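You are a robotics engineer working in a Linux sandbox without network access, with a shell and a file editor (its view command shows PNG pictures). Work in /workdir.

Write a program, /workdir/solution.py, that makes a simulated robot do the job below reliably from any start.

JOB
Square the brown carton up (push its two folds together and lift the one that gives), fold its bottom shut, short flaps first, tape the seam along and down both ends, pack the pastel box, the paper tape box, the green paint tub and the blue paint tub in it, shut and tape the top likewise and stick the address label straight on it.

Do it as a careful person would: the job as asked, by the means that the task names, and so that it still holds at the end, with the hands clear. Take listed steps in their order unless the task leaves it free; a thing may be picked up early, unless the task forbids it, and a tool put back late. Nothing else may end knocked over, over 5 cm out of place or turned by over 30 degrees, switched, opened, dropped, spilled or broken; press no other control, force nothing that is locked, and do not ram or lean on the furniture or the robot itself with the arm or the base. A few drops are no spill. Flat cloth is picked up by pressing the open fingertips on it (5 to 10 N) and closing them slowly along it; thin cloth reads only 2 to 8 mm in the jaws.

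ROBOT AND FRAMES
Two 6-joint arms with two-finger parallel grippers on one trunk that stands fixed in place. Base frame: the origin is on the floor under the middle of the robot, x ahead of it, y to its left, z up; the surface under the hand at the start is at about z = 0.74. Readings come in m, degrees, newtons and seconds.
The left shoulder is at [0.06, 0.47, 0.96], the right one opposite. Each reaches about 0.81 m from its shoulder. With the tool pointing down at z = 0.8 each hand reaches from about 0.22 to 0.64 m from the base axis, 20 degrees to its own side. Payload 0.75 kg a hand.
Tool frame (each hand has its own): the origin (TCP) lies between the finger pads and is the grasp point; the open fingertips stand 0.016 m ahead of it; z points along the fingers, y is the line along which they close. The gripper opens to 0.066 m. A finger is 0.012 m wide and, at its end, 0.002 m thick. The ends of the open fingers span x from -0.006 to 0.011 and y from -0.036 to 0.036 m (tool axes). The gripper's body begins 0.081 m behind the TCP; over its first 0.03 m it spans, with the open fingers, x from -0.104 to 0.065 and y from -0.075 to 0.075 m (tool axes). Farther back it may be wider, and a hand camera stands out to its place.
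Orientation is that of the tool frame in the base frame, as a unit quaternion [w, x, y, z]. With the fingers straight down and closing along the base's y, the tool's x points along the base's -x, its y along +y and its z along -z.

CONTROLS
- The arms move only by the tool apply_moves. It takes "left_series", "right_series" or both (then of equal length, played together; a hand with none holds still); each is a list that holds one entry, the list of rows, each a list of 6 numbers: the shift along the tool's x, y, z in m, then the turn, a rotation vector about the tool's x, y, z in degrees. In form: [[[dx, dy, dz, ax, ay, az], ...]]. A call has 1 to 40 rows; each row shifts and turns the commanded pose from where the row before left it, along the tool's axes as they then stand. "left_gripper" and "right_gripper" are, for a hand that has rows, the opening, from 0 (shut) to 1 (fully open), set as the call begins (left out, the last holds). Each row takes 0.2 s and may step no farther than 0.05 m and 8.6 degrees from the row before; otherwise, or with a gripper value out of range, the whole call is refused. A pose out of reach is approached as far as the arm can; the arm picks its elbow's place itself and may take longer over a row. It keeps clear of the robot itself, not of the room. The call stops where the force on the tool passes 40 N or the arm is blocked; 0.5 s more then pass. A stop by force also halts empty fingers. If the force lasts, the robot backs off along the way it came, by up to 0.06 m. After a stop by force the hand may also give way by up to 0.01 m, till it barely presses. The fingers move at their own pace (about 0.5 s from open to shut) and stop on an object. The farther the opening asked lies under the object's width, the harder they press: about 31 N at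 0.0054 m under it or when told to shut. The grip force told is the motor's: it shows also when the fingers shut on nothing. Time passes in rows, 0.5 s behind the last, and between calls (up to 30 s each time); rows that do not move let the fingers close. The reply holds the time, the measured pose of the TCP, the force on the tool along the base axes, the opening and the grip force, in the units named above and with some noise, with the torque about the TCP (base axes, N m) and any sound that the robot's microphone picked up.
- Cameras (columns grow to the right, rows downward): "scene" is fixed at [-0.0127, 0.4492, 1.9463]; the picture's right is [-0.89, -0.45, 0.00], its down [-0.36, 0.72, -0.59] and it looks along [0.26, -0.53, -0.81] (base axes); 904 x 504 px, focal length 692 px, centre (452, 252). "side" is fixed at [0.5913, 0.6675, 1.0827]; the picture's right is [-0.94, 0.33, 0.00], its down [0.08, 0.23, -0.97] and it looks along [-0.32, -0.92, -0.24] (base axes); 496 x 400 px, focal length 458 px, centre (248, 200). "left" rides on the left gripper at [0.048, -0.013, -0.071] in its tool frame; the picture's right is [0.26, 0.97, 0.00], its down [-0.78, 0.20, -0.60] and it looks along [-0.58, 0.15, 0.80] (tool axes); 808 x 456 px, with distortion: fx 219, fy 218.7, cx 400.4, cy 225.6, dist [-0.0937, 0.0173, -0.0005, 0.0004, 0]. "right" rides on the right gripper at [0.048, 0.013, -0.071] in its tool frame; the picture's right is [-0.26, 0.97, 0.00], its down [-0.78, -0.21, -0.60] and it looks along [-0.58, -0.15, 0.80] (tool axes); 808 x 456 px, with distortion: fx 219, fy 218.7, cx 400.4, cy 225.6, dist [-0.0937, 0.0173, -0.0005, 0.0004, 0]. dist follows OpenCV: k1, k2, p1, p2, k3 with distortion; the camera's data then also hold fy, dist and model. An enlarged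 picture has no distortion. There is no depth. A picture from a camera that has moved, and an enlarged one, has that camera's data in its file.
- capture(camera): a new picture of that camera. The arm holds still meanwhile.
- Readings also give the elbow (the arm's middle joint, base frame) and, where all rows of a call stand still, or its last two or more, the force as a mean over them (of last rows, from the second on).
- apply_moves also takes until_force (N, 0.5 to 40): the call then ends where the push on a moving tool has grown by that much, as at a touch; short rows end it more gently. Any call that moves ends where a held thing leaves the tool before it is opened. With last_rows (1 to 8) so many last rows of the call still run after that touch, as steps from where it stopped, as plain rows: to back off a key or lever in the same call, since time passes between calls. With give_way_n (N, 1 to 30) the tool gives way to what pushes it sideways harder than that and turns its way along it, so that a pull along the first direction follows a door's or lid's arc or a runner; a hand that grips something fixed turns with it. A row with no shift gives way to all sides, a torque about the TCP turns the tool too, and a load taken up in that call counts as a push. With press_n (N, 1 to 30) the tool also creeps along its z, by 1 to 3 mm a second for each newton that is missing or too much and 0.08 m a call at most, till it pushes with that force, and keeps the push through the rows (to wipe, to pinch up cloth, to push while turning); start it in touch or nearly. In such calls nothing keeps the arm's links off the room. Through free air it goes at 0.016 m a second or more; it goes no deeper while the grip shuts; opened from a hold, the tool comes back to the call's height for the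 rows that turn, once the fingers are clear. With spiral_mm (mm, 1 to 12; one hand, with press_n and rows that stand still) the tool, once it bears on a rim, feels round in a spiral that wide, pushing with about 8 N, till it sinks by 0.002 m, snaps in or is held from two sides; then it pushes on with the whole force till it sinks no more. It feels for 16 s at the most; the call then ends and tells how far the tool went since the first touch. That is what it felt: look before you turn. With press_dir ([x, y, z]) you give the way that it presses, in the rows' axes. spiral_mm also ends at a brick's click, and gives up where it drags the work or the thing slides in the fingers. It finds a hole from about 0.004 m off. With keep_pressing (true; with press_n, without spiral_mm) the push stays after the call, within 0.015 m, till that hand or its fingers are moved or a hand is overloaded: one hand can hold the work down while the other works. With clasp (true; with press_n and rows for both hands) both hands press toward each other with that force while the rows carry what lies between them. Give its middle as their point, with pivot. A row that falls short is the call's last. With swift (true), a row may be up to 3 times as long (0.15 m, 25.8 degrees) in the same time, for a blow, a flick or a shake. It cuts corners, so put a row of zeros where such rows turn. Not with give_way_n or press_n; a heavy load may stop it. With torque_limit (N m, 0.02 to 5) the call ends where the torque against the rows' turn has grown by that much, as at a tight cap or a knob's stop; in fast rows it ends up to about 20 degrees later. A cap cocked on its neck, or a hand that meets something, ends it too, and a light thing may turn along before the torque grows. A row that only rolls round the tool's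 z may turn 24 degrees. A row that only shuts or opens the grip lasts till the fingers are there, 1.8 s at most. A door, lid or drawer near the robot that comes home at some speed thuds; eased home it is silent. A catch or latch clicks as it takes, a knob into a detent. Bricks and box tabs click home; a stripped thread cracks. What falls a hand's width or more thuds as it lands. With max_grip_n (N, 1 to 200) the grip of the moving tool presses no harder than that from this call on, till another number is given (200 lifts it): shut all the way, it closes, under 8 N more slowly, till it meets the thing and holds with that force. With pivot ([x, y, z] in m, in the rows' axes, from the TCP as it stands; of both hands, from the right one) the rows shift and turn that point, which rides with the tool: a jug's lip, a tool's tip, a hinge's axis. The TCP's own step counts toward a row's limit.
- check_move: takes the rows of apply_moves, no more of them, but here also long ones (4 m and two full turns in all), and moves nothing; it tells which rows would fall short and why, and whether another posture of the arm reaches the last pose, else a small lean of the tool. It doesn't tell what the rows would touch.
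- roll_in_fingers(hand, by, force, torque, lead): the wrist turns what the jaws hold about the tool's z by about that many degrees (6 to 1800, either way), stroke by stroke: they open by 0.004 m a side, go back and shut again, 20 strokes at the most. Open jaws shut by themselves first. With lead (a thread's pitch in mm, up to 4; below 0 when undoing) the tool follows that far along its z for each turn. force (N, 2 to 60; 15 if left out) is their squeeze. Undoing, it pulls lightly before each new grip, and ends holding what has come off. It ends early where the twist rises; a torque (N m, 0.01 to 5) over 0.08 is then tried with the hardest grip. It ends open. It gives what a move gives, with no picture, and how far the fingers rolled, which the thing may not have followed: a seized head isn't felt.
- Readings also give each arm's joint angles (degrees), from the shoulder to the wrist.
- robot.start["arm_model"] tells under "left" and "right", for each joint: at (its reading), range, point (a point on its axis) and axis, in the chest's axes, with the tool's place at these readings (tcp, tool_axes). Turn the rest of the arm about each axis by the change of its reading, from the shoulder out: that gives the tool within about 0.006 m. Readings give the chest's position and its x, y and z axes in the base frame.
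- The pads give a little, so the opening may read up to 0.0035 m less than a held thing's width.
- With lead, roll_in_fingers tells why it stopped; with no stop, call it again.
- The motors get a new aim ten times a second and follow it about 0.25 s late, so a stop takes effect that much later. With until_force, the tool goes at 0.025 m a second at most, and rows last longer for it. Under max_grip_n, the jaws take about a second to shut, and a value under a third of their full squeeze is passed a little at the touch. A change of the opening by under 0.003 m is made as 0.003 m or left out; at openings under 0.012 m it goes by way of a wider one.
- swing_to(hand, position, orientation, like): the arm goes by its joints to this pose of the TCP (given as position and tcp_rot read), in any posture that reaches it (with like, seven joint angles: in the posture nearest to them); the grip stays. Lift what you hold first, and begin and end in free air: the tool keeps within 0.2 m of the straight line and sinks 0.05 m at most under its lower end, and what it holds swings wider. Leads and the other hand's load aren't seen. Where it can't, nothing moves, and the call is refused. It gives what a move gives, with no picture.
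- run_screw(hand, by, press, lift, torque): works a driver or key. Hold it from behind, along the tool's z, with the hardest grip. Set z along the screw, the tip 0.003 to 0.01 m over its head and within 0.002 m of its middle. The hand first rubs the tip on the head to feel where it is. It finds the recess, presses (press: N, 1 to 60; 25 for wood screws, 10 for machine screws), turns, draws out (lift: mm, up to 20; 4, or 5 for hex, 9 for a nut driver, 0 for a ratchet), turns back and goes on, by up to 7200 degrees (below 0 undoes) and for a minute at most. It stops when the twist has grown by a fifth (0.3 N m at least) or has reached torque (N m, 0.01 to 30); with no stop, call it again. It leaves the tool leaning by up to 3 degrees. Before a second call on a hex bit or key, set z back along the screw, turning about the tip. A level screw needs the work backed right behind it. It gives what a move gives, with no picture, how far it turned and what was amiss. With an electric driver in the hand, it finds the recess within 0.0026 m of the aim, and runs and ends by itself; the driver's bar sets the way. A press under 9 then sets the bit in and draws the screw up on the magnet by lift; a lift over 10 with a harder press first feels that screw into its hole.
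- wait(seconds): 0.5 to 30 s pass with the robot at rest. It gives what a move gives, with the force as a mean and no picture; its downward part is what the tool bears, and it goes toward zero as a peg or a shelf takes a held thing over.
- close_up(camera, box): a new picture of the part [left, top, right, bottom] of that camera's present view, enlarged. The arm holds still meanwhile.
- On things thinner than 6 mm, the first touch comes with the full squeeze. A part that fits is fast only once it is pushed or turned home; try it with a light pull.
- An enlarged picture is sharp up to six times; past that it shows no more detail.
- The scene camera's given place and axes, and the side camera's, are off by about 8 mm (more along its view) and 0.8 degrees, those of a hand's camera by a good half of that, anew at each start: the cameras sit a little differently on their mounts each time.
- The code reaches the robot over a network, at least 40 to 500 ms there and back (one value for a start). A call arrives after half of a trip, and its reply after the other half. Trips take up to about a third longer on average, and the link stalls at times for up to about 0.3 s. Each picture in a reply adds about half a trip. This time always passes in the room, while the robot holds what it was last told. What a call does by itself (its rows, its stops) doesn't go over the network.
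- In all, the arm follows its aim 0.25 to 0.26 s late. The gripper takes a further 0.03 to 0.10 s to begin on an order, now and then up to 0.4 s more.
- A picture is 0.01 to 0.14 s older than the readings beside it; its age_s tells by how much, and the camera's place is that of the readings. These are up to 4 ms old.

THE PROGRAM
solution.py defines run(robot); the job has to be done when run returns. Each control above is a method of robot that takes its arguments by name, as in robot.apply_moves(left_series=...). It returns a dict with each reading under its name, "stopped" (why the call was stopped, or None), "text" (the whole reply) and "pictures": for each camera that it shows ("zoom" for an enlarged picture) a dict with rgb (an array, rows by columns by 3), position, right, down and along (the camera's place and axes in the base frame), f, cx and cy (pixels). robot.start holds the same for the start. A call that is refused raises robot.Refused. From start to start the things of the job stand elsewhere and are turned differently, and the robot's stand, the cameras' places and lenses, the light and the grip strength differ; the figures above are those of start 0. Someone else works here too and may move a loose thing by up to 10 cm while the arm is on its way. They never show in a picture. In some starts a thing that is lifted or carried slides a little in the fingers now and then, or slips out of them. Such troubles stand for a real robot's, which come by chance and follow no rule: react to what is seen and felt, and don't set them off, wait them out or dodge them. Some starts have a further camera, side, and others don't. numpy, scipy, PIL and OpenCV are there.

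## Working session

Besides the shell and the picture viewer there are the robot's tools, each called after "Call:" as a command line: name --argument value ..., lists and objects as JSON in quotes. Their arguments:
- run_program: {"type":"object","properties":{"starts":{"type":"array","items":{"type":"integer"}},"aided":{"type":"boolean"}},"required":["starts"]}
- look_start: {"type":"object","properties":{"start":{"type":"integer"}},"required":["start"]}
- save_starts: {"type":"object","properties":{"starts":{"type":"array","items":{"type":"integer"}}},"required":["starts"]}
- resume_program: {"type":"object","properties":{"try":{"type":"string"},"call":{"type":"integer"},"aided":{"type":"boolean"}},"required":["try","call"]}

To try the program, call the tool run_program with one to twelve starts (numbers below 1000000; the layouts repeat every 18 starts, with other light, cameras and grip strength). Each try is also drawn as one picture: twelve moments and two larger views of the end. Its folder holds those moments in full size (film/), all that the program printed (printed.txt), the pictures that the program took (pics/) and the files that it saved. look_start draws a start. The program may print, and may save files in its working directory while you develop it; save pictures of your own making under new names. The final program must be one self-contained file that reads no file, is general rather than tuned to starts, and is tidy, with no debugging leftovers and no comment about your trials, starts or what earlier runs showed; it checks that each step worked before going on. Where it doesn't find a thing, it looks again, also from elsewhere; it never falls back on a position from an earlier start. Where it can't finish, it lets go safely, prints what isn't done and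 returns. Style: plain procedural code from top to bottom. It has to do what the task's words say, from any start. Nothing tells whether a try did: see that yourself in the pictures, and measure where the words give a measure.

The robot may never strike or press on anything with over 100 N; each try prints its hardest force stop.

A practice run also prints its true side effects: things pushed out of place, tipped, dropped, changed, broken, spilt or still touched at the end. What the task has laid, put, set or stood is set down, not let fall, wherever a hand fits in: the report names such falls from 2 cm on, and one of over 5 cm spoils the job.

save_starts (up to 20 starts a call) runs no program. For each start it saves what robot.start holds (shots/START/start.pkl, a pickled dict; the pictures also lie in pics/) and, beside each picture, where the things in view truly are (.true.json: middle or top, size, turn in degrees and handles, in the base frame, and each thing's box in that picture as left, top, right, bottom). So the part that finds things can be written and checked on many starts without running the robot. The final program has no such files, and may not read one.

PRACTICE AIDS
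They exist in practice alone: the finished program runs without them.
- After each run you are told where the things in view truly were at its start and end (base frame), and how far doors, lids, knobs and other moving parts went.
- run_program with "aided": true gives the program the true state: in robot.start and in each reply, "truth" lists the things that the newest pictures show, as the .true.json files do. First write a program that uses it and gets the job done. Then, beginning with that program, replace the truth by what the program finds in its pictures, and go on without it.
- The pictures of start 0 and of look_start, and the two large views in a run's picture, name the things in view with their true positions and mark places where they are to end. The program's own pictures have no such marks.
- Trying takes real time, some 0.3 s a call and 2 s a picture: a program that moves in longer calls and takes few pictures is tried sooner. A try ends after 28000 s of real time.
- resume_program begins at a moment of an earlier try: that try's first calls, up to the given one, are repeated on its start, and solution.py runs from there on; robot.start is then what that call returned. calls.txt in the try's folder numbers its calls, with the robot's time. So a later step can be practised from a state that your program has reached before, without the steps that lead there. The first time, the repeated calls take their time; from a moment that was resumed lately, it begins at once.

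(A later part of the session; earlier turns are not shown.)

```bash
cd /workdir && cat src/a_motion.py src/b_vision.py
```

```text
from itertools import product

import numpy as np
import cv2
from scipy.ndimage import map_coordinates
from scipy.optimize import least_squares
from scipy.spatial.transform import Rotation

HANDS = ('left', 'right')
X, Y, Z = np.eye(3)
TABLE, STAND, STAND_EDGE = 0.74, 0.833, 0.17
OPEN = 0.066
TIP = np.array([0.002, 0.0, 0.016])
LIMITS = np.array([[-175, 175], [-104, 70], [2, 178], [-175, 175], [-105, 126], [-175, 175]], float)
GIVE = np.array([0.57, 0.22, 0.22, 0.9, 0.9, 0.0])
WRIST_TO_TOOL = np.array([[0, 0, 1], [0, 1, 0], [-1, 0, 0.0]])
S = {}


class Failed(Exception):
    """A step could not be done."""


# ---------------------------------------------------------------- geometry

def V(*a):
    return np.array(a, float)


def cs(deg):
    return np.cos(np.radians(deg)), np.sin(np.radians(deg))


def wrap(deg, period=360):
    return (deg + period / 2) % period - period / 2


def rot(axis, deg):
    c, s = cs(deg)
    x, y, z = axis
    return c * np.eye(3) + s * np.array([[0, -z, y], [z, 0, -x], [-y, x, 0]]) + (1 - c) * np.outer(axis, axis)


def turn_of(R):
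    return np.degrees(Rotation.from_matrix(R).as_rotvec())


def turned(vector):
    return Rotation.from_rotvec(np.radians(vector)).as_matrix()


def heading(d):
    return np.degrees(np.arctan2(d[1], d[0]))


def axes(yaw):
    c, s = cs(yaw)
    return V(c, s, 0), V(-s, c, 0)


def aim(yaw=0, pitch=0, roll=0):
    """Tool axes: the fingers rise by pitch from straight down toward yaw, then roll about themselves."""
    return rot(Z, yaw) @ rot(Y, -pitch) @ np.diag([-1.0, 1, -1]) @ rot(Z, roll)


def put(point, R, part=TIP):
    """The tool pose that brings a part of the hand (tool axes) to a point."""
    return point - R @ part, R


# -------------------------------------------------------------- kinematics

def shoulder(h):
    return V(0.06, 0.47 if h == 'left' else -0.47, 0.96)


def chain(h, q):
    """Elbow, wrist, TCP and tool axes at these joint angles."""
    s = -1 if h == 'left' else 1
    R = rot(Z, s * q[0]) @ rot(Y, q[1])
    elbow = shoulder(h) + R @ V(0.06, 0, 0.3)
    R = R @ rot(Y, q[2] - 90)
    wrist = elbow + 0.3 * R[:, 0]
    R = R @ rot(X, s * q[3]) @ rot(Y, q[4]) @ rot(X, s * q[5])
    return elbow, wrist, wrist + 0.2 * R[:, 0], R @ WRIST_TO_TOOL


def fk(h, q):
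    return chain(h, q)[2:]


def ik(h, p, R):
    """Joint angles for a pose, with the elbow up and the wrist bent down; None where the arm can't take it."""
    s = -1 if h == 'left' else 1
    w = p - 0.2 * R[:, 2] - shoulder(h)
    a, b, d = np.hypot(0.06, 0.3), 0.3, np.linalg.norm(w)
    if not 0.05 < d < a + b - 0.003:
        return None
    rise = np.degrees(np.arcsin(w[2] / d) + np.arccos((a * a + d * d - b * b) / (2 * a * d)))
    q2 = np.degrees(np.arctan2(0.3, 0.06)) - rise
    q3 = 270 - np.degrees(np.arccos((a * a + b * b - d * d) / (2 * a * b))) - rise - q2
    M = (rot(Z, heading(w)) @ rot(Y, q2 + q3 - 90)).T @ R @ WRIST_TO_TOOL.T
    q4 = np.degrees(np.arctan2(M[1, 0], -M[2, 0]))
    q6 = np.degrees(np.arctan2(M[0, 1], M[0, 2]))
    q = V(s * heading(w), q2, q3, s * q4, np.degrees(np.arccos(np.clip(M[0, 0], -1, 1))), s * q6)
    read = q - S['offset', h]
    return q if (read > LIMITS[:, 0] + 1).all() and (read < LIMITS[:, 1] - 1).all() else None


def play(h, q):
    """Middle and half width of the band in which sag and friction let each joint rest off its command."""
    elbow, wrist, tcp, R = chain(h, q)
    s = -1 if h == 'left' else 1
    out, side = axes(heading(wrist - shoulder(h)))
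    parts = [(0.75, (elbow + wrist) / 2), (0.75, wrist + 0.085 * R[:, 2])]
    g3 = 9.81 * sum(m * (p - elbow) @ out for m, p in parts)
    g2 = 9.81 * sum(m * (p - shoulder(h)) @ out for m, p in parts + [(0.4, elbow)])
    forearm = (wrist - elbow) / 0.3
    hinges = [(s * Z, shoulder(h)), (side, shoulder(h)), (side, elbow), (s * forearm, wrist),
              (rot(forearm, s * q[3]) @ side, wrist), (s * R[:, 2], wrist)]
    force = -S['push', h] - 9.81 * S['load', h] * Z
    torque = np.array([axis @ np.cross(tcp - p, force) for axis, p in hinges])
    middle = V(0, 0.13 + 0.19 * g2, 0.175 * g3 - 0.07, 0, 0, 0) + GIVE * torque
    half = V(0.18, 0.58 + 0.08 * abs(g2 + torque[1]), 0.23 + 0.075 * abs(g3 + torque[2]), 0.2, 0.25, 0.2)
    return middle + S['trim', h], half


# ------------------------------------------------------------------ motion

def take(reply):
    """Keep the readings of a reply, with the joints' offsets put right."""
    for h in HANDS:
        if h + '_position' in reply:
            q = np.delete(np.array(reply[h + '_joint angles'], float), 2)
            p, R = fk(h, q + S['offset', h])
            S['read', h] = q
            S['at', h] = p + reply[h + '_position'] - fk(h, q)[0], R
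            S['gap', h] = reply[h + '_finger_gap']
            S['force', h] = np.array(reply.get(h + '_mean force', reply[h + '_wrist_force']))
    for line in reply.get('text', '').split('\n'):
        if line.startswith('heard:'):
            S['heard'] += line[6:].replace(',', ' ').split()
    return reply


def call(name, **args):
    return take(getattr(S['robot'], name)(**args))


def wait(seconds):
    while seconds > 0:
        call('wait', seconds=float(np.clip(seconds, 0.5, 30)))
        seconds -= 30


def joints(h):
    return S['read', h] + S['offset', h]


def goal(h):
    return fk(h, S['goal', h])


def swing_joints(h, q):
    """An absolute move by the joints; it also makes the controller's command known again."""
    order = q - S['offset', h] - play(h, q)[0]
    p, R = fk(h, order)
    x, y, z, w = Rotation.from_matrix(R).as_quat()
    reply = call('swing_to', hand=h, position=p.tolist(), orientation=[w, x, y, z], like=np.insert(order, 2, 0).tolist())
    S['goal', h], S['order', h] = q, order
    if reply['stopped']:
        S['goal', h], S['order', h] = joints(h), S['read', h]
    return reply


def relax(*hands):
    """Command the hands to where they are."""
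    for h in hands:
        swing_joints(h, joints(h))


def send(orders, grip={}, **options):
    """Play lists of commanded joint angles, equally long, for one hand or both."""
    poses = {h: [fk(h, q) for q in [S['order', h]] + o] for h, o in orders.items()}
    rows = {h: [] for h in orders}
    for k in range(len(next(iter(orders.values())))):
        steps = {h: (p[k], p[k + 1][0] - p[k][0], turn_of(p[k][1].T @ p[k + 1][1])) for h, p in poses.items()}
        n = int(max(max(np.linalg.norm(d) / 0.049, np.linalg.norm(t) / 8.5) for _, d, t in steps.values())) + 1
        for h, ((_, R), d, t) in steps.items():
            rows[h] += [np.r_[(R @ turned(t * i / n)).T @ d / n, t / n].round(9).tolist() for i in range(n)]
    count = len(next(iter(rows.values())))
    size = -(-count // -(-count // 40))
    for first in range(0, count, size):
        args = {h + '_series': [r[first:first + size]] for h, r in rows.items()}
        args.update({h + '_gripper': float(np.clip(g / OPEN, 0, 1)) for h, g in grip.items()})
        reply = call('apply_moves', **args, **options)
        if not reply['stopped'] and 'out of reach' in reply['text']:
            reply['stopped'] = 'out of reach'
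        if reply['stopped']:
            wait(0.5)
            relax(*(HANDS if 'now the measured one' in reply['text'] else orders))
            return reply['stopped']
    for h, o in orders.items():
        S['order', h] = o[-1]
    return None


def drive(paths, grip={}, hold=0, **options):
    """Follow lists of true joint angles, taking up the friction on the way and letting go of it at the end."""
    orders = {}
    for h, path in paths.items():
        last, side, orders[h] = S['goal', h], np.zeros(6), []
        for q in path:
            middle, half = play(h, q)
            side = np.where(np.abs(q - last) > 0.01, np.sign(q - last), side)
            orders[h].append(q - S['offset', h] - middle + side * half)
            last = q
        orders[h] += [orders[h][-1]] * 2 + [last - S['offset', h] - middle] * (1 + hold)
        S['goal', h] = last
    return send(orders, grip, **options)


def move(ways, step=0.03, turn=6, **options):
    """Take one hand or both along straight lines through poses (point, axes); None keeps either."""
    ways = {h: w if isinstance(w, list) else [w] for h, w in ways.items()}
    paths = {h: [] for h in ways}
    now = {h: goal(h) for h in ways}
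    for k in range(max(map(len, ways.values()))):
        legs = {}
        for h, way in ways.items():
            p, R = way[min(k, len(way) - 1)]
            p, R = now[h][0] if p is None else p, now[h][1] if R is None else R
            legs[h] = now[h], p - now[h][0], turn_of(now[h][1].T @ R)
            now[h] = p, R
        n = int(max(max(np.linalg.norm(d) / step, np.linalg.norm(t) / turn) for _, d, t in legs.values()) - 1e-6) + 1
        for h, ((p, R), d, t) in legs.items():
            for i in range(1, n + 1):
                q = ik(h, p + d * i / n, R @ turned(t * i / n))
                if q is None or np.abs(q - (paths[h] or [S['goal', h]])[-1]).max() > 60:
                    raise Failed('the %s arm has no way to %s' % (h, np.round(p + d, 3)))
                paths[h].append(q)
    return drive(paths, **options)


def go(h, *way, grip=None, **options):
    return move({h: list(way) or [(None, None)]}, grip={} if grip is None else {h: grip}, **options)


def set_jaws(gap, hands=HANDS, **options):
    poses = {h: goal(h) for h in hands}
    for _ in range(4):
        if not move(poses, grip={h: gap for h in hands}, hold=2, **options):
            return


def shift(h, d, **options):
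    return go(h, (goal(h)[0] + d, None), **options)


def lag(h):
    """How far the hand is from where it was sent."""
    return S['at', h][0] - goal(h)[0]


def settle(*hands, within=0.0015):
    """In free air, correct what the friction model has missed."""
    for _ in range(4):
        off = [h for h in hands if np.linalg.norm(lag(h)) > within]
        if not off:
            return
        paths = {h: [S['goal', h]] for h in off}
        for h in off:
            S['trim', h] = np.clip(S['trim', h] + 0.5 * (joints(h) - S['goal', h]), -1.5, 1.5)
            S['goal', h] = joints(h)
        drive(paths)


def swing_path(h, q, over):
    """Joint angles that turn the hand as a move by the joints would, but keep it on a line, or a bow over it, if the arm can."""
    start, here, there = S['goal', h], goal(h)[0], fk(h, q)[0]
    n = int(max((np.linalg.norm(there - here) + 2 * over) / 0.035, np.abs(q - start).max() / 7)) + 1
    path = [start]
    for t in np.arange(1, n + 1) / n:
        plain = start + (q - start) * t
        p, R = fk(h, plain)
        for share in (1, 0.75, 0.5, 0.25, 0):
            step = ik(h, p + share * (here + (there - here) * t + over * np.sqrt(4 * t * (1 - t)) * Z - p), R)
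            if step is not None and np.abs(step - path[-1]).max() < 25:
                break
        path.append(plain if step is None else step)
    return path[1:]


def swing(h, pose, grip=None):
    """Go to a pose through free air; if the hand is stopped on the way, try a higher one."""
    q = ik(h, *pose)
    if q is None:
        raise Failed('the %s arm cannot reach %s' % (h, np.round(pose[0], 3)))
    for over in (0, 0.04, 0.08):
        if not drive({h: swing_path(h, q, over)}, {} if grip is None else {h: grip}):
            return
    raise Failed('the %s arm is held up on its way to %s' % (h, np.round(pose[0], 3)))


def begin(robot):
    S.clear()
    S.update(robot=robot, heard=[], taken={})
    for h in HANDS:
        S['offset', h], S['trim', h] = np.zeros((2, 6))
        S['load', h], S['push', h] = 0.0, np.zeros(3)
    take(robot.start)
    relax(*HANDS)
# ------------------------------------------------------------------ seeing

FINGER = [(0.017, (-0.007, 0.012), (-0.001, 0.004)), (-0.03, (-0.022, 0.016), (0, 0.028)), (-0.065, (-0.05, 0.01), (0, 0.04))]


def finger(side, gap):
    """Points along the edges of a finger, in tool axes."""
    rings = np.array([[V(x, side * (gap / 2 + y), z) for x in xs for y in ys] for z, xs, ys in FINGER])
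    return np.linspace(rings[:-1], rings[1:], 6).reshape(-1, 3)


def prepare(name, raw):
    """A picture without its distortion, with the readings that place its camera."""
    rgb = raw['rgb']
    K = np.array([[raw['f'], 0, raw['cx']], [0, raw.get('fy', raw['f']), raw['cy']], [0, 0, 1]])
    if 'dist' in raw:
        plain = K + np.array([[0, 0, 44], [0, 0, 24], [0, 0, 0]])
        size = rgb.shape[1] + 88, rgb.shape[0] + 48
        maps = cv2.initUndistortRectifyMap(K, np.array(raw['dist'], float), None, plain, size, cv2.CV_32FC1)
        rgb, K = cv2.remap(rgb, *maps, cv2.INTER_CUBIC), plain
    pic = dict(name=name, rgb=cv2.GaussianBlur(rgb.astype(np.float32), (0, 0), 0.6), K=K, q=S.get(('read', name)),
               told=(np.array(raw['position']), np.c_[raw['right'], raw['down'], raw['along']]))
    place(pic)
    free = np.uint8(rgb.max(2) > 0)
    if name in HANDS:
        p, R = fk(name, joints(name))
        for s in (-1, 1):
            paint(free, project(pic, finger(s, S['gap', name]) @ R.T + p), 0)
    pic['free'] = cv2.erode(free, np.ones((5, 5))).astype(np.float32)
    return pic


def place(pic):
    """Put the camera where the calibration says that it truly is."""
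    name, (eye, M) = pic['name'], pic['told']
    mount = S.get(('mount', name), np.zeros(6))
    p, R, p1, R1 = 0, np.eye(3), 0, np.eye(3)
    if name in HANDS:
        (p, R), (p1, R1) = fk(name, pic['q']), fk(name, pic['q'] + S['offset', name])
    pic['eye'] = p1 + R1 @ (R.T @ (eye - p) + mount[3:] / 1000)
    pic['lens'] = pic['K'] @ (R1 @ turned(mount[:3]) @ R.T @ M).T
    return pic


def picture(name):
    return prepare(name, call('capture', camera=name)['pictures'][name])


def project(pic, points):
    w = (points - pic['eye']) @ pic['lens'].T
    return w[..., :2] / np.maximum(w[..., 2:], 0.005)


def paint(image, corners, value):
    cv2.fillConvexPoly(image, np.int32(cv2.convexHull(np.float32(np.clip(corners, -20000, 20000))) * 8), value, shift=3)


def sample(image, uv, order=1):
    return map_coordinates(image, [uv[..., 1], uv[..., 0]], order=order, cval=np.nan)


def grid(low, high, z, cell):
    x, y = np.meshgrid(np.arange(low[0], high[0], cell), np.arange(low[1], high[1], cell))
    return np.dstack([x, y, np.full_like(x, z)])


def balance(pics):
    """Take the colour cast of a camera from the grey table."""
    points = grid((0.25, -0.5), (0.6, 0.2), TABLE, 0.005)
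    rgb = np.vstack([np.stack([sample(p['rgb'][..., k], project(p, points)).ravel() for k in range(3)], 1) for p in pics])
    rgb = rgb[(rgb.min(1) > 70) & (rgb.max(1) < 250)]
    tint = np.log(rgb / rgb.mean(1, keepdims=True))
    middle = np.zeros(3)
    for width in (0.3, 0.2, 0.12, 0.08):
        middle = np.median(tint[np.abs(tint - middle).max(1) < width], 0)
    S['white', pics[0]['name']] = np.exp(middle).astype(np.float32)


def paper(rgb):
    """How near each pixel comes to the whitest thing round it, with fine print left out."""
    white = cv2.morphologyEx(rgb.min(2), cv2.MORPH_CLOSE, np.ones((5, 5)))
    return 3 * white / (cv2.dilate(white, np.ones((81, 81))) + 1) - 2


def shade(pic, kind):
    """How much each pixel has of a colour, from 0 to 1."""
    if kind not in pic:
        white = S['white', pic['name']]
        r, g, b = np.minimum(pic['rgb'] / white, 250 / white.max()).transpose(2, 0, 1)
        total = r + g + b + 40
        pic[kind] = np.clip({
            'tan': lambda: (r - b) / np.where(r < 249 / white.max(), 0.2 * total, 25),
            'green': lambda: (g - np.maximum(r, b)) / total / 0.15,
            'blue': lambda: (b - r - np.maximum(g - b, 0)) / total / 0.1,
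            'pink': lambda: (np.minimum(r, b) - g - 6) / 14,
            'pale': lambda: 1.2 - (r - b) / total / 0.12,
            'paper': lambda: paper(pic['rgb']),
            'light': lambda: (total - 40) / 765,
            'bright': lambda: (total - 430) / 170,
            'bright green': lambda: np.minimum((total - 430) / 170, (np.minimum(g - b, 2 * (g - r) + 20) - 10) / 20),
            'bright blue': lambda: np.minimum((total - 430) / 170, (np.minimum(b - g, b - r) + 30) / 15),
        }[kind](), 0, 1)
    return pic[kind]


def solid(corner, a, b, c, step=0.01):
    """Points along the edges of a block, and the edges' directions."""
    points, ways = [], []
    for d, e, f in ((a, b, c), (b, c, a), (c, a, b)):
        size = np.linalg.norm(d)
        n = int(size / step + 0.37)
        line = corner + np.outer(np.arange(n) + 0.5, d) / max(n, 1)
        points += [line, line + e, line + f, line + e + f]
        ways.append(np.tile(d / size, (4 * n, 1)))
    return np.vstack(points), np.vstack(ways), corner + np.array(list(np.ndindex(2, 2, 2))) @ np.array([a, b, c])


def drum(middle, radius, half):
    """The same for an upright cylinder."""
    ring = np.array([V(*cs(angle), 0) for angle in range(0, 360, 5)])
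    rims = np.vstack([middle + radius * ring + z * Z for z in (-half, half)])
    sides = np.vstack([middle + radius * ring[::2] + z * Z for z in np.linspace(-half, half, 7)[1:-1]])
    return np.vstack([rims, sides]), np.vstack([np.cross(Z, ring)] * 2 + [np.tile(Z, (len(sides), 1))]), rims


def carton(shear, low=(0, 0, 0, 0), high=(0, 0, 0, 0)):
    """Walls and flaps about the carton's middle, x along the seam. The flaps go round from the long one at -y; 90 is shut."""
    e = V(*cs(shear), 0)
    folds = [-0.1 * X - 0.07 * e, 0.1 * X - 0.07 * e, 0.1 * X + 0.07 * e, -0.1 * X + 0.07 * e]
    parts = []
    for k in range(4):
        a, side = folds[k], folds[(k + 1) % 4] - folds[k]
        size = 0.14 if k % 2 else 0.2
        out, half = np.cross(side / size, Z), 0.047 if k % 2 else 0.0505
        parts.append(solid(a - half * Z, side, 2 * half * Z, 0.0036 * out))
        for s, angles in ((-1, low), (1, high)):
            co, si = cs(angles[k])
            face = co * out + s * si * Z
            parts.append(solid(a + 0.0025 * side / size + s * half * Z + 0.0018 * (out - face), side * (1 - 0.005 / size),
                               0.0703 * (s * co * Z - si * out), 0.0036 * face))
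    return parts


def posed(parts, p, R):
    return [(points @ R.T + p, ways @ R.T, corners @ R.T + p) for points, ways, corners in parts]


def edges(pic, parts, kind, reach):
    """Which points of a model make its outline, the picture's edge nearest to each, and the way across that edge."""
    points, ways = [np.vstack([part[k] for part in parts]) for k in (0, 1)]
    cover = np.zeros(pic['rgb'].shape[:2], np.uint8)
    for part in parts:
        paint(cover, project(pic, part[2]), 1)
    cover = cover.astype(np.float32)
    uv = project(pic, points)
    out = (project(pic, points + 0.001 * ways) - uv)[:, ::-1] * V(1, -1)
    out /= np.linalg.norm(out, axis=1, keepdims=True) + 1e-9
    out[sample(cover, uv + 2 * out) > sample(cover, uv - 2 * out)] *= -1
    free = (sample(cover, uv + 1.5 * out) < 0.5) & (sample(cover, uv + 5 * out) < 0.5) & (sample(cover, uv - 2 * out) > 0.5)
    which = np.flatnonzero(free & (sample(pic['free'], uv) > 0.5) & ((points - pic['eye']) @ pic['lens'][2] > 0.02))
    uv, out = uv[which], out[which]
    steps = np.arange(-reach - 3, reach + 3.1, 0.5)
    line = uv[:, None] + steps[:, None] * out[:, None]
    colour, light = sample(shade(pic, kind), line), sample(shade(pic, 'light'), line)
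    n = len(steps) - 12
    fall = np.nan_to_num(sum(colour[:, k:k + n] - colour[:, k + 7:k + 7 + n] for k in range(6)) / 6)
    fall *= (light[:, 12:] > 0.55 * light[:, :-12]) & (light[:, 12:] > 0.2)
    best = np.clip((fall * (1 - 0.3 * np.abs(steps[6:-6]) / reach)).argmax(1), 1, n - 2)
    a, b, c = [fall[np.arange(len(uv)), best + k] for k in (-1, 0, 1)]
    off = steps[best + 6] + 0.5 * np.clip((a - c) / (2 * (a - 2 * b + c) - 1e-9), -0.5, 0.5)
    found = b > 0.25
    hidden = (sample(pic['rgb'].min(2), uv - 3 * out) > 243) | (sample(shade(pic, 'light'), uv + 4 * out) < 0.2)
    return which[found], (uv + off[:, None] * out)[found], out[found], np.sum(found | ~hidden)


def fit(pics, model, x, spread, kind, reaches):
    """Fit the outline of model(x) to the pictures, heeding stray edges little; gives x and the share of the outline that agrees."""
    first, spread = np.array(x, float), np.array(spread, float)

    def misses(z, seen, prior=True):
        parts = model(first + z * spread)
        points = np.vstack([part[0] for part in parts])
        return np.concatenate([((project(pic, points[which]) - at) * out).sum(1)
                               for pic, (which, at, out, _) in zip(pics, seen)] + [z] * prior)

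    def loss(square):
        prior = np.arange(len(square)) >= len(square) - len(first)
        return np.where(prior, [square, 1 + 0 * square, 0 * square], [np.log1p(square), 1 / (1 + square), -1 / (1 + square) ** 2])

    z = np.zeros(len(first))
    for reach in reaches:
        parts = model(first + z * spread)
        seen = [edges(pic, parts, kind, reach) for pic in pics]
        z = least_squares(misses, z, args=(seen,), loss=loss, f_scale=max(0.7, reach / 5), max_nfev=8).x
    return first + z * spread, np.sum(np.abs(misses(z, seen, False)) < 1.5) / max(40, sum(s[3] for s in seen))


def from_above(pics, kind, points):
    """A colour over a level grid, as the mean of the pictures that show each cell."""
    total, weight = 0, 0.3
    for pic in pics:
        uv = np.float32(project(pic, points))
        free = cv2.remap(pic['free'], uv, None, cv2.INTER_LINEAR)
        total = total + free * cv2.remap(shade(pic, kind), uv, None, cv2.INTER_LINEAR)
        weight = weight + free
    return total / weight


def match(pics, name, base, low, high, yaws, cell):
    """How well, where and how turned a thing's top fits best, when it stands at the height base."""
    pattern, size, height = TOPS[name][:3]
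    patterns = [pattern] + ([GLARING[name]] if base == STAND and name in GLARING else [])
    points = grid(V(*low) - size, V(*high) + size, base + height, cell)
    n = int(size / cell)
    x, y = np.meshgrid(*[np.arange(-n, n + 1) * cell] * 2)
    maps = {kind: from_above(pics, kind, points) for pattern in patterns for kind, _, _ in pattern(x, y)}
    best = -1, None
    for pattern, yaw in product(patterns, yaws):
        co, si = cs(yaw)
        scores = []
        for kind, inside, beside in pattern(co * x + si * y, co * y - si * x):
            inside = np.clip(0.5 - inside / cell, 0, 1)
            beside = np.clip(0.5 - beside / cell, 0, 1) * (1 - inside)
            scores.append(cv2.matchTemplate(maps[kind], np.float32(inside / inside.sum() - beside / beside.sum()), cv2.TM_CCORR))
        score = np.prod(np.maximum(scores, 0), 0) ** (1 / len(scores))
        score *= (points[n:-n, n:-n, 0] < STAND_EDGE - 0.01) | (base != STAND)
        i, j = np.unravel_index(score.argmax(), score.shape)
        if score[i, j] > best[0]:
            best = score[i, j], V(*points[i + n, j + n, :2], yaw)
    return best


def oblong(x, y, length, width):
    """The distance from an oblong's outline, below zero inside."""
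    return np.maximum(np.abs(x) - length / 2, np.abs(y) - width / 2)


def patch(kind, distance, rim):
    """A shape that has more of a colour than the rim round it."""
    return kind, distance, distance - rim


def pastel_top(x, y):
    bars = lambda first, count: oblong(x + 0.038 - 0.0095 * (first + count / 2), y + 0.009, 0.0095 * count, 0.026)
    return [patch('tan', bars(0, 3), 0.008), patch('green', bars(3, 1), 0.008), patch('blue', bars(4, 3), 0.008)]


def gun_top(x, y):
    roll, handle = np.hypot(x - 0.037, y - 0.010), oblong(x + 0.088, y + 0.015, 0.13, 0.022)
    return [patch('tan', np.abs(roll - 0.0455) - 0.0075, 0.01), patch('blue', roll - 0.037, 0.012), patch('blue', handle, 0.012)]


def label_top(x, y):
    """The label on its dark feeder, with the strip of backing that shows to either side."""
    sides = [('paper', oblong(x - s * 0.018, y - 0.016, 0.024, 0.058), oblong(x - s * 0.041, y - 0.03, 0.022, 0.086)) for s in (-1, 1)]
    return sides + [('paper', oblong(x, y - 0.033, 0.06, 0.024), oblong(x, y - 0.062, 0.06, 0.034)),
                    ('paper', oblong(abs(x) - 0.038, y + 0.018, 0.016, 0.01), oblong(abs(x) - 0.038, y + 0.003, 0.016, 0.02))]


def tape_box_top(x, y, kind='pink'):
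    d = oblong(x, y, 0.085, 0.048)
    return [(kind, np.maximum(d, -d - 0.005), np.maximum(-d, d - 0.007))]


# For each thing: the pattern of its top, that pattern's radius and height, the yaws to try and the least good score.
TOPS = {
    'flat carton': (lambda x, y: [patch('tan', oblong(x - 0.07, y, 0.34, 0.24), 0.04)], 0.33, 0.008, range(-180, 0, 5), 0.4),
    'carton': (lambda x, y: [patch('tan', oblong(x, y, 0.24, 0.18), 0.08)], 0.21, 0.0, range(-110, 30, 10), 0.2),
    'pastel box': (pastel_top, 0.056, 0.02, range(0, 360, 10), 0.16),
    'paper tape box': (tape_box_top, 0.06, 0.03, range(0, 180, 8), 0.25),
    'green paint tub': (lambda x, y: [patch('green', np.hypot(x, y) - 0.022, 0.008)], 0.032, 0.041, [0], 0.35),
    'blue paint tub': (lambda x, y: [patch('blue', np.hypot(x, y) - 0.022, 0.008)], 0.032, 0.041, [0], 0.35),
    'tape gun': (gun_top, 0.17, 0.05, range(-60, 300, 5), 0.3),
    'address label': (label_top, 0.095, 0.075, range(-150, -29, 6), 0.42),
    'stuck label': (lambda x, y: [patch('pale', oblong(x, y, 0.09, 0.06), 0.006)], 0.065, 0.0, range(0, 180, 6), 0.25),
}
# On the dark stand the cameras may overexpose a top, so that little is left of its colour.
GLARING = {
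    'paper tape box': lambda x, y: tape_box_top(x, y, 'bright'),
    'green paint tub': lambda x, y: [patch('bright green', np.hypot(x, y) - 0.022, 0.008)],
    'blue paint tub': lambda x, y: [patch('bright blue', np.hypot(x, y) - 0.022, 0.008)],
}


def spot(pics, name, base=TABLE, span=0.12):
    """Look for a thing round its last known place; where it is seen, that place is brought up to date."""
    yaws, least = TOPS[name][3:]
    near = S['seen', name][:2]
    at = match(pics, name, base, near - span, near + span, yaws, 0.003)[1]
    score, at = match(pics, name, base, at[:2] - 0.008, at[:2] + 0.008, at[2] + np.arange(-8, 9) if len(yaws) > 1 else yaws, 0.001)
    if score > least:
        S['seen', name] = at
    return score > least


def lying(x, y, yaw, shear, parts=None):
    """The carton lying on a long wall whose middle is at x, y."""
    u, v = axes(yaw)
    co, si = cs(shear)
    return posed(parts or carton(shear), V(x, y, TABLE + 0.0036) + 0.07 * (co * u + si * Z), np.c_[u, Z, -v])


def spot_flat(pics, yaws):
    return match(pics, 'flat carton', TABLE, (0.15, -0.45), (0.6, 0.05), yaws, 0.006)[1]


def slits(pics, at):
    """How clearly the dark slits between the upper flaps show, if the flat carton lies this way round."""
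    points = grid((0.032, 0.06), (0.049, 0.115), 0.012, 0.002)
    points = np.vstack([points, points * V(1, -1, 1)]) @ rot(Z, at[2]).T + V(*at[:2], TABLE)
    return np.ptp(from_above(pics, 'light', points).mean(0))


def calibrate(pics):
    """Find the joints' offsets and the cameras' mounts from many views of the flat carton, and its place too."""
    for name in HANDS + ('scene',):
        balance([pic for pic in pics if pic['name'] == name])
    flat = carton(2)

    def model(x):
        S['offset', 'left'], S['mount', 'left'], S['offset', 'right'], S['mount', 'right'], S['mount', 'scene'] = x[3:].reshape(5, 6)
        for pic in pics:
            place(pic)
        return lying(*x[:3], 2, flat)

    spread = [0.05, 0.05, 10] + ([3] * 6 + [0.4] * 3 + [5] * 3) * 2 + [0.8] * 3 + [10] * 3
    start = spot_flat(pics, TOPS['flat carton'][3])
    for _ in range(2):
        x, share = fit(pics, model, np.r_[start, np.zeros(30)], spread, 'tan', (40, 30, 20, 12, 7, 4, 3))
        model(x)
        start = V(*(x[:2] + 0.14 * axes(x[2])[0][:2]), x[2] + 180)
        if slits(pics, x) > slits(pics, start):
            break
    return x[:3], share
```

```bash
cd /workdir && cat src/c_goods.py src/d_square.py
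```

```text
# ----------------------------------------------------------- getting ready

SIDE = {'left': 1, 'right': -1}
BITE, SLACK = 0.013, 0.015
BODY = np.array([V(x, y, z) for x, z in ((0.045, -0.05), (0.068, -0.055), (-0.104, -0.095)) for y in (-0.03, 0, 0.03)])
# Length, width and height of the goods, and where they wait on the robot's stand.
GOODS = {
    'pastel box': (0.09, 0.052, 0.02, (0.02, 0.04)),
    'paper tape box': (0.085, 0.048, 0.03, (0.1, 0.04)),
    'green paint tub': (0.044, 0.044, 0.041, (0.02, -0.07)),
    'blue paint tub': (0.044, 0.044, 0.041, (0.1, -0.07)),
}
# Poses (x, y, z, yaw, pitch, roll) that see the flat carton from all round, with every joint moving.
VIEWS = {
    'right': [(0.42, -0.25, 0.95, 140, 20, -30), (0.26, -0.46, 0.96, 60, 45, 15), (0.27, -0.47, 0.98, 55, 45, 165),
              (0.2, -0.24, 0.96, 10, 45, 45), (0.26, -0.03, 0.95, -40, 45, -30), (0.21, -0.07, 0.96, -40, 45, 150)],
    'left': [(0.45, 0.12, 0.96, -105, 55, 0), (0.23, 0.18, 1.02, -75, 60, -30), (0.24, -0.03, 0.95, -50, 45, 135),
             (0.21, -0.1, 0.95, -25, 50, 0), (0.29, 0.1, 0.97, -75, 60, -135), (0.43, 0.17, 0.97, -100, 65, 180)],
}


def base_of(name):
    return STAND if S['seen', name][0] < STAND_EDGE else TABLE


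def carry_height():
    return 0.98 if ('seen', 'carton') in S else 0.935


def stretch(h, p, R):
    return np.linalg.norm(p - 0.2 * R[:, 2] - shoulder(h))


def reach_pitch(h, point):
    """How far the fingers must rise from straight down to reach a point."""
    return np.clip(250 * (np.linalg.norm((point - shoulder(h))[:2]) - 0.52), 0, 40)


def drawn_in(h, p, R):
    """The pose, moved level toward the shoulder as far as the arm needs."""
    inward = -axes(heading(p - 0.2 * R[:, 2] - shoulder(h)))[0]
    while stretch(h, p, R) > 0.59:
        p = p + 0.005 * inward
    return p, R


def rise(h, z, **options):
    p, R = goal(h)
    if p[2] < z - 0.005:
        go(h, drawn_in(h, V(*p[:2], z), R), **options)


def rest(*hands):
    for h in hands:
        home = V(0.3, 0.36 * SIDE[h], 1.05)
        if np.linalg.norm(goal(h)[0] - home) > 0.005:
            rise(h, 1.0)
            swing(h, (home, aim(-20 * SIDE[h])), grip=OPEN)


def look_at(h, point, distance, yaw, pitch, roll=0):
    R = aim(yaw, pitch, roll)
    swing(h, drawn_in(h, point - distance * R[:, 2], R))
    return picture(h)


def get_ready():
    """Calibrate arms and cameras on the flat carton."""
    for attempt in range(3):
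        rest(*HANDS)
        pics = [picture('scene')]
        for h, views in VIEWS.items():
            for view in views:
                swing(h, (V(*view[:3]), aim(*view[3:])))
                pics.append(picture(h))
            rest(h)
        S['seen', 'flat carton'], share = calibrate(pics)
        wait(0.5)
        relax(*HANDS)
        if share > 0.6:
            return
    raise Failed('the flat carton was not made out')


def survey(names, attempt=0):
    """Find the rough places of things on the table or the stand."""
    rest('right')
    rise('left', 1.0)
    pics = [picture('scene')]
    areas = [(TABLE, (STAND_EDGE, -0.35), (0.68, 0.3))] + [(STAND, (-0.12, -0.3), (STAND_EDGE, 0.25))] * (attempt > 0)
    for x, y in [(0.44, 0.1), (0.28, 0.0)] + [(0.33, -0.13), (0.1, 0.0)] * (attempt > 0):
        pics.append(look_at('left', V(x, y, TABLE), 0.28, -20 - 25 * (attempt % 3), 15 * (x > 0.4) + 10 * (attempt % 2)))
    for name in names:
        S['seen', name] = max((match(pics, name, *area, TOPS[name][3], 0.003) for area in areas), key=lambda found: found[0])[1]


# --------------------------------------------------------------- the goods

def clearance(points, name):
    """How near some points come to the stand, the label, its feeder, the carton and the other goods."""
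    label = S['seen', 'address label']
    blocks = [(V(0, 0, 0), 2 * STAND_EDGE, 1.0, STAND - TABLE), (label, 0.06, 0.09, 0.08), (label + 0.038 * axes(label[2])[1], 0.12, 0.118, 0.08)]
    blocks += [(S['seen', other], *GOODS[other][:2], GOODS[other][2] + base_of(other) - TABLE) for other in GOODS if other != name]
    if ('seen', 'carton') in S:
        blocks += [(S['seen', 'carton'], 0.21, 0.15, 0.175), (S['seen', 'carton'], 0.2, 0.25, 0.15)]
    else:
        blocks += [(S['seen', 'flat carton'] + 0.07 * axes(S['seen', 'flat carton'][2])[0], 0.34, 0.24, 0.006)]
    gaps = []
    for at, length, width, height in blocks:
        x, y, z = ((points - V(*at[:2], TABLE)) @ rot(Z, at[2])).T
        gaps.append(np.maximum(np.hypot(x, y) - width / 2 if length == width else oblong(x, y, length, width), z - height).min())
    return min(gaps)


def hand_room(h, p, R, gap, name):
    """The room round the hand in a pose, or None out of reach. The controller keeps the pose that it reads off the stand."""
    q = ik(h, p, R)
    if q is None or abs(q[5]) > 155 or q[4] < 8 or stretch(h, p + 0.05 * Z, R) > 0.594:
        return None
    hand = np.vstack([finger(-1, gap), finger(1, gap), BODY])
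    p1, R1 = fk(h, q - S['offset', h])
    x, _, z = (hand @ R1.T + p1).T
    return min(clearance(hand @ R.T + p, name), np.maximum(x - STAND_EDGE, z - STAND).min() - 0.004)


def plan_grip(name, at):
    """The room that the hand has when a thing at this place is best taken, and which hand that is, its pitch and its axes."""
    _, width, height, _ = GOODS[name]
    tip = V(*at[:2], (STAND if at[0] < STAND_EDGE else TABLE) + height - BITE)
    best = np.inf, (-1, None, 0, None)
    for h in HANDS:
        out = heading(tip - shoulder(h))
        ways = (at[2], at[2] + 180) if 'box' in name else out + np.arange(-90, 91, 15)
        for tilt, pitch, way in product((0, -6, 6), range(-25, 36, 5), ways):
            cost = abs(pitch) + 0.1 * abs(wrap(way - out)) + 2 * abs(tilt)
            p, R = put(tip, rot(axes(way)[0], tilt) @ aim(way, pitch))
            room = hand_room(h, p, R, width + SLACK, name) if cost < best[0] else None
            if room is not None:
                best = min(best, (cost + 5000 * max(0.008 - room, 0), (room, h, pitch, R)), key=lambda plan: plan[0])
    return best[1]


def slide(h, start, end, force, grip, part=TIP):
    """Press on a thing at one (point, axes) and draw it over the table to another."""
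    swing(h, drawn_in(h, *put(V(*start[0][:2], carry_height()), start[1])), grip=grip)
    go(h, put(start[0] + 0.012 * Z, start[1], part))
    settle(h)
    go(h, put(*start, part), step=0.005)
    S['push', h] = -force * Z
    go(h)
    go(h, put(*end, part), step=0.008, turn=2)
    S['push', h] = 0 * Z
    shift(h, 0.04 * Z, step=0.01)
    rise(h, carry_height())


def pull_clear(h, name):
    """Draw a box that is hemmed in to where the hand has more room."""
    (length, width, height, _), at = GOODS[name], S['seen', name]
    rim = solid(V(-length, -width, 0) / 2, length * X, width * Y, 0.004 * Z)[0] @ rot(Z, at[2]).T + V(*at[:2], TABLE)
    top = V(*at[:2], TABLE + height)
    steps = [size * axes(way)[0] for size in (0.025, 0.045) for way in range(0, 360, 30)]
    step = max(steps, key=lambda d: min(plan_grip(name, at + d)[0], clearance(rim + d, name), 0.015))
    R = aim(0, -15) if top[0] < 0.27 else aim(heading(top - shoulder(h)), reach_pitch(h, top + step))
    slide(h, (top, R), (top + step, R), 5, 0)
    S['seen', name] = at + step


def find(h, name, base, attempt):
    """Look at a thing from close by, following it till it lies before the fingers."""
    for _ in range(3):
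        top = V(*S['seen', name][:2], base + TOPS[name][2])
        pitch = reach_pitch(h, top) + 15 * (attempt % 2)
        if not spot([look_at(h, top, 0.15, heading(top - shoulder(h)) + 30 * (attempt % 3) * SIDE[h], pitch)], name, base):
            return False
        if np.linalg.norm(S['seen', name][:2] - top[:2]) < 0.06:
            return True
    return False


def holds(h, width):
    return abs(S['gap', h] - width + 0.001) < 0.004


def grasp(h, name, R, attempt):
    """Check a thing's place from just above it, take it and lift it. False if it has moved or did not come along.

    Glare may spoil this one view each time, so later attempts make do with the look that went just before."""
    _, width, height, _ = GOODS[name]
    before, base = S['seen', name], base_of(name)
    above = put(V(*before[:2], base + height + 0.03), R)
    swing(h, drawn_in(h, V(*above[0][:2], carry_height()), above[1]), grip=width + SLACK)
    go(h, above)
    if (spot([picture(h)], name, base, 0.03) or attempt > 2) and np.linalg.norm(S['seen', name][:2] - before[:2]) < 0.015:
        x, y, yaw = S['seen', name]
        p, R = put(V(x, y, base + height - BITE), rot(Z, wrap(yaw - before[2], 180)) @ R)
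        go(h, (p + 0.025 * Z, R))
        settle(h)
        go(h, (p, R), step=0.01)
        if lag(h)[2] < 0.007:
            go(h, grip=0, hold=4, max_grip_n=12)
            if holds(h, width):
                go(h, (p + 0.05 * Z, R), step=0.01)
                rise(h, carry_height())
                if holds(h, width):
                    S['taken'] = {h: (p, R)}
                    return True
        go(h, grip=width + SLACK, hold=1)
    rise(h, carry_height())
    return False


def release(h, gap):
    go(h, grip=gap, hold=2)
    S['taken'] = {}


def park(name):
    """Set one of the goods on the stand, out of the carton's way."""
    _, width, height, slot = GOODS[name]
    for attempt in range(8):
        h = min(HANDS, key=lambda h: np.linalg.norm(S['seen', name][:2] - shoulder(h)[:2]))
        rest(*set(HANDS) - {h})
        if not find(h, name, base_of(name), attempt):
            survey([name], attempt + 1)
            continue
        room, hand, pitch, R = plan_grip(name, S['seen', name])
        if room < 0.004 and 'box' in name and attempt < 4:
            pull_clear(h, name)
            continue
        if hand is None:
            break
        h = hand
        rest(*set(HANDS) - {h})
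        if not grasp(h, name, R, attempt):
            continue
        p, R = put(V(*slot, STAND + height - BITE), aim(-90 * SIDE[h], pitch))
        swing(h, drawn_in(h, V(*p[:2], carry_height()), R))
        if not holds(h, width):
            release(h, OPEN)
            survey([name], attempt + 1)
            continue
        go(h, (p + 0.015 * Z, R))
        settle(h)
        go(h, (p - 0.001 * Z, R), step=0.005)
        release(h, OPEN)
        rise(h, carry_height())
        S['seen', name] = V(*slot, 90)
        return
    raise Failed('the %s could not be taken' % name)


def clear_table():
    """Set the goods aside, the tall ones first, but one that is hemmed in only after its neighbours."""
    if not any(find_gun(attempt) for attempt in range(3)):
        raise Failed('the tape gun was not found')
    survey(list(GOODS) + ['address label'])
    waiting = sorted(GOODS, key=lambda name: -GOODS[name][2])
    while waiting:
        name = max(waiting, key=lambda name: min(plan_grip(name, S['seen', name])[0], 0.005))
        park(name)
        waiting.remove(name)
    rest(*HANDS)
# ------------------------------------------------------ squaring the carton

def both(pose, *args):
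    return {h: pose(h, *args) for h in HANDS}


def look_round(middle, attempt, hands=HANDS):
    """Pictures of the carton from both sides and from the scene camera."""
    for h in hands:
        rise(h, middle[2] + 0.16)
    views = {h: aim(-(65 + 12 * attempt) * SIDE[h], 38) for h in hands}
    for h, R in views.items():
        swing(h, drawn_in(h, middle - R @ V(-0.05, 0, 0.27 + 0.01 * attempt), R), grip=OPEN)
    return [picture(name) for name in hands + ('scene',)]


def find_lying(shears):
    """The middle of the wall that the carton lies on, its yaw and how far the carton stands open."""
    for attempt in range(4):
        at = S['seen', 'flat carton']
        pics = look_round(V(*at[:2], TABLE + 0.05) + 0.04 * axes(at[2])[0], attempt)
        flat = spot_flat(pics, at[2] + np.arange(-45, 46, 5))
        starts = [(*(flat if shear < 10 else at), shear) for shear in shears]
        if attempt:
            tube = match(pics, 'carton', TABLE + 0.07, at[:2] - 0.13, at[:2] + 0.13, at[2] + np.arange(70, 111, 10), 0.006)[1]
            starts += [(*at, 2), (*flat, 20), (*tube[:2], tube[2] - 90, 85), (*tube[:2], at[2], 55)]
        fits = [fit(pics, lambda x: lying(*x), start, [0.01, 0.02, 5, 15], 'tan', (25, 15, 8, 4, 3)) for start in starts]
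        (x, y, yaw, shear), share = max(fits, key=lambda found: found[1])
        if share > 0.5 - 0.04 * attempt:
            S['seen', 'flat carton'] = V(x, y, yaw)
            return V(x, y, TABLE), yaw, shear
    raise Failed('the carton was not made out')


def turn_flat(start, end):
    """Press on the flat carton with both hands and take its middle from one place (x, y, yaw) to another."""
    def pose(h, done, up=0.0):
        x, y, yaw = start + (end - start) * done
        point = V(x, y, TABLE + 0.0075 + up) + (0.02 + 0.085 * SIDE[h]) * axes(yaw - (start[2] + end[2]) / 2)[1]
        return put(point, aim(-75 * SIDE[h], 12 + 0.8 * reach_pitch(h, point), -90 * SIDE[h]))

    for h in HANDS:
        swing(h, drawn_in(h, *pose(h, 0, 0.12)), grip=0)
    move(both(pose, 0, 0.012))
    settle(*HANDS)
    move(both(pose, 0), step=0.005)
    S['push', 'left'] = S['push', 'right'] = -8 * Z
    move(both(pose, 0))
    move({h: [pose(h, done) for done in np.linspace(0, 1, 6)] for h in HANDS}, step=0.008)
    S['push', 'left'] = S['push', 'right'] = 0 * Z
    move(both(pose, 1, 0.04), step=0.01)


def bring_flat():
    """Draw and turn the flat carton to where both arms reach its folds, clear of the label and the gun."""
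    label, gun = S['seen', 'address label'], S['seen', 'tape gun']
    y = min(-0.2, label[1] - 0.27) if label[0] < 0.5 else -0.2
    target = V(0.32, max(y, gun[1] + 0.28), -90)
    for attempt in range(9):
        c, yaw, shear = find_lying([2])
        start = V(*(c + 0.07 * axes(yaw)[0])[:2], wrap(yaw + 90) - 90)
        far, turn = np.linalg.norm(target[:2] - start[:2]), target[2] - start[2]
        if far < 0.02 and abs(turn) < 4 or attempt == 8 or shear > 10:
            return c, yaw
        end = target + 0.02 * X * (abs(turn) > 45)
        if far > 0.035:
            end[2] = start[2] + np.clip(turn, -25, 25)
            rest('left')
            slide('right', (V(*start[:2], TABLE + 0.0075), aim(start[2] - end[2])), (V(*end[:2], TABLE + 0.0075), aim(0)), 8, OPEN)
        else:
            end[2] = start[2] + np.clip(turn + 2 * np.sign(turn), -47, 47)
            turn_flat(start, end)
        S['seen', 'flat carton'] = end - 0.07 * axes(end[2])[0]


def at_fold(h, c, yaw, shear, out=0.0, up=0.0):
    """The edge of the shut fingertips in the crease of a fold. Past square the carton rises on its left."""
    (u, v), tilt = axes(yaw), np.clip(0.7 * (shear - 90), 0, 30)
    if h == 'left':
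        (co, si), length, R = cs(180 - tilt), 0.2, aim(yaw, 40 + 1.5 * tilt, -90)
    else:
        (co, si), length, R = cs(shear - tilt), 0.14, aim(yaw + 180, 30 + 0.3 * shear, 90)
    fold = c - 0.01 * v + (0.1 + length * co - SIDE[h] * out) * u + (0.0036 + length * si - 0.0005 * SIDE[h] + up) * Z
    return put(fold, R, TIP + 0.002 * Y * np.sign(R[2, 1]))


def push_folds(c, yaw, shear, attempt):
    """Push the two folds together and lift the right one, on past square, since the card springs back."""
    u = axes(yaw)[0]
    up = {'left': (0, 0, 0.001, -0.001)[attempt % 4], 'right': (0, 0.0015, 0, -0.0015)[attempt % 4]}
    pose = lambda h, angle, out=0.0, above=0.0: at_fold(h, c, yaw, angle, out, above + up[h])
    arc = lambda angles: {h: [pose(h, angle) for angle in angles] for h in HANDS}
    for h in HANDS:
        swing(h, pose(h, shear, 0.025, 0.08), grip=0)
    move(both(pose, shear, 0.015, 0.008), max_grip_n=200)
    move(both(pose, shear, 0.008), step=0.004)
    settle(*HANDS, within=0.0008)
    move(both(pose, shear, -0.001), step=0.003)
    opened = True
    if shear < 12:
        blocked = {h: 0 * Z for h in HANDS}
        for force, angle in ((5, 2), (9, 2), (14, 2), (14, 7), (10, 14), (6, 25), (3, 35), (0, 42)):
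            for share in (1 + 0.1 * attempt, 0.7):
                for h in HANDS:
                    S['push', h] = share * force * SIDE[h] * u
                if not move({h: (pose(h, angle)[0] + force / 14 * blocked[h], pose(h, angle)[1]) for h in HANDS}, step=0.004, hold=1):
                    break
            if force == 9:
                blocked = {h: max(lag(h)[2], 0) * Z + SIDE[h] * min((lag('left') - lag('right')) @ u / 2, 0) * u for h in HANDS}
        opened = (lag('right') - lag('left')) @ u < 0.008
        shear = 42
    if opened:
        move(arc(np.r_[np.arange(shear + 5, 90, 8), 95, 103, 111, 119, 126, 133]), step=0.008)
        wait(45)
        move(arc([126, 119, 111, 103, 96, 90, 82]), step=0.008)
    else:
        move(arc([33, 25, 14, 2]), step=0.005)
    away = lambda h, out, up: (goal(h)[0] - out * SIDE[h] * u + up * Z, None)
    move({h: [away(h, 0.03, 0.005), away(h, 0.06, 0.08)] for h in HANDS}, step=0.012)


def square_up():
    c, yaw = bring_flat()
    shear = 2
    for attempt in range(6):
        push_folds(c, yaw, shear, attempt)
        c, yaw, shear = S['tube'] = find_lying([80, 2, 20, 50])
        if shear > 70:
            return
    raise Failed('the carton did not stay square')
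```

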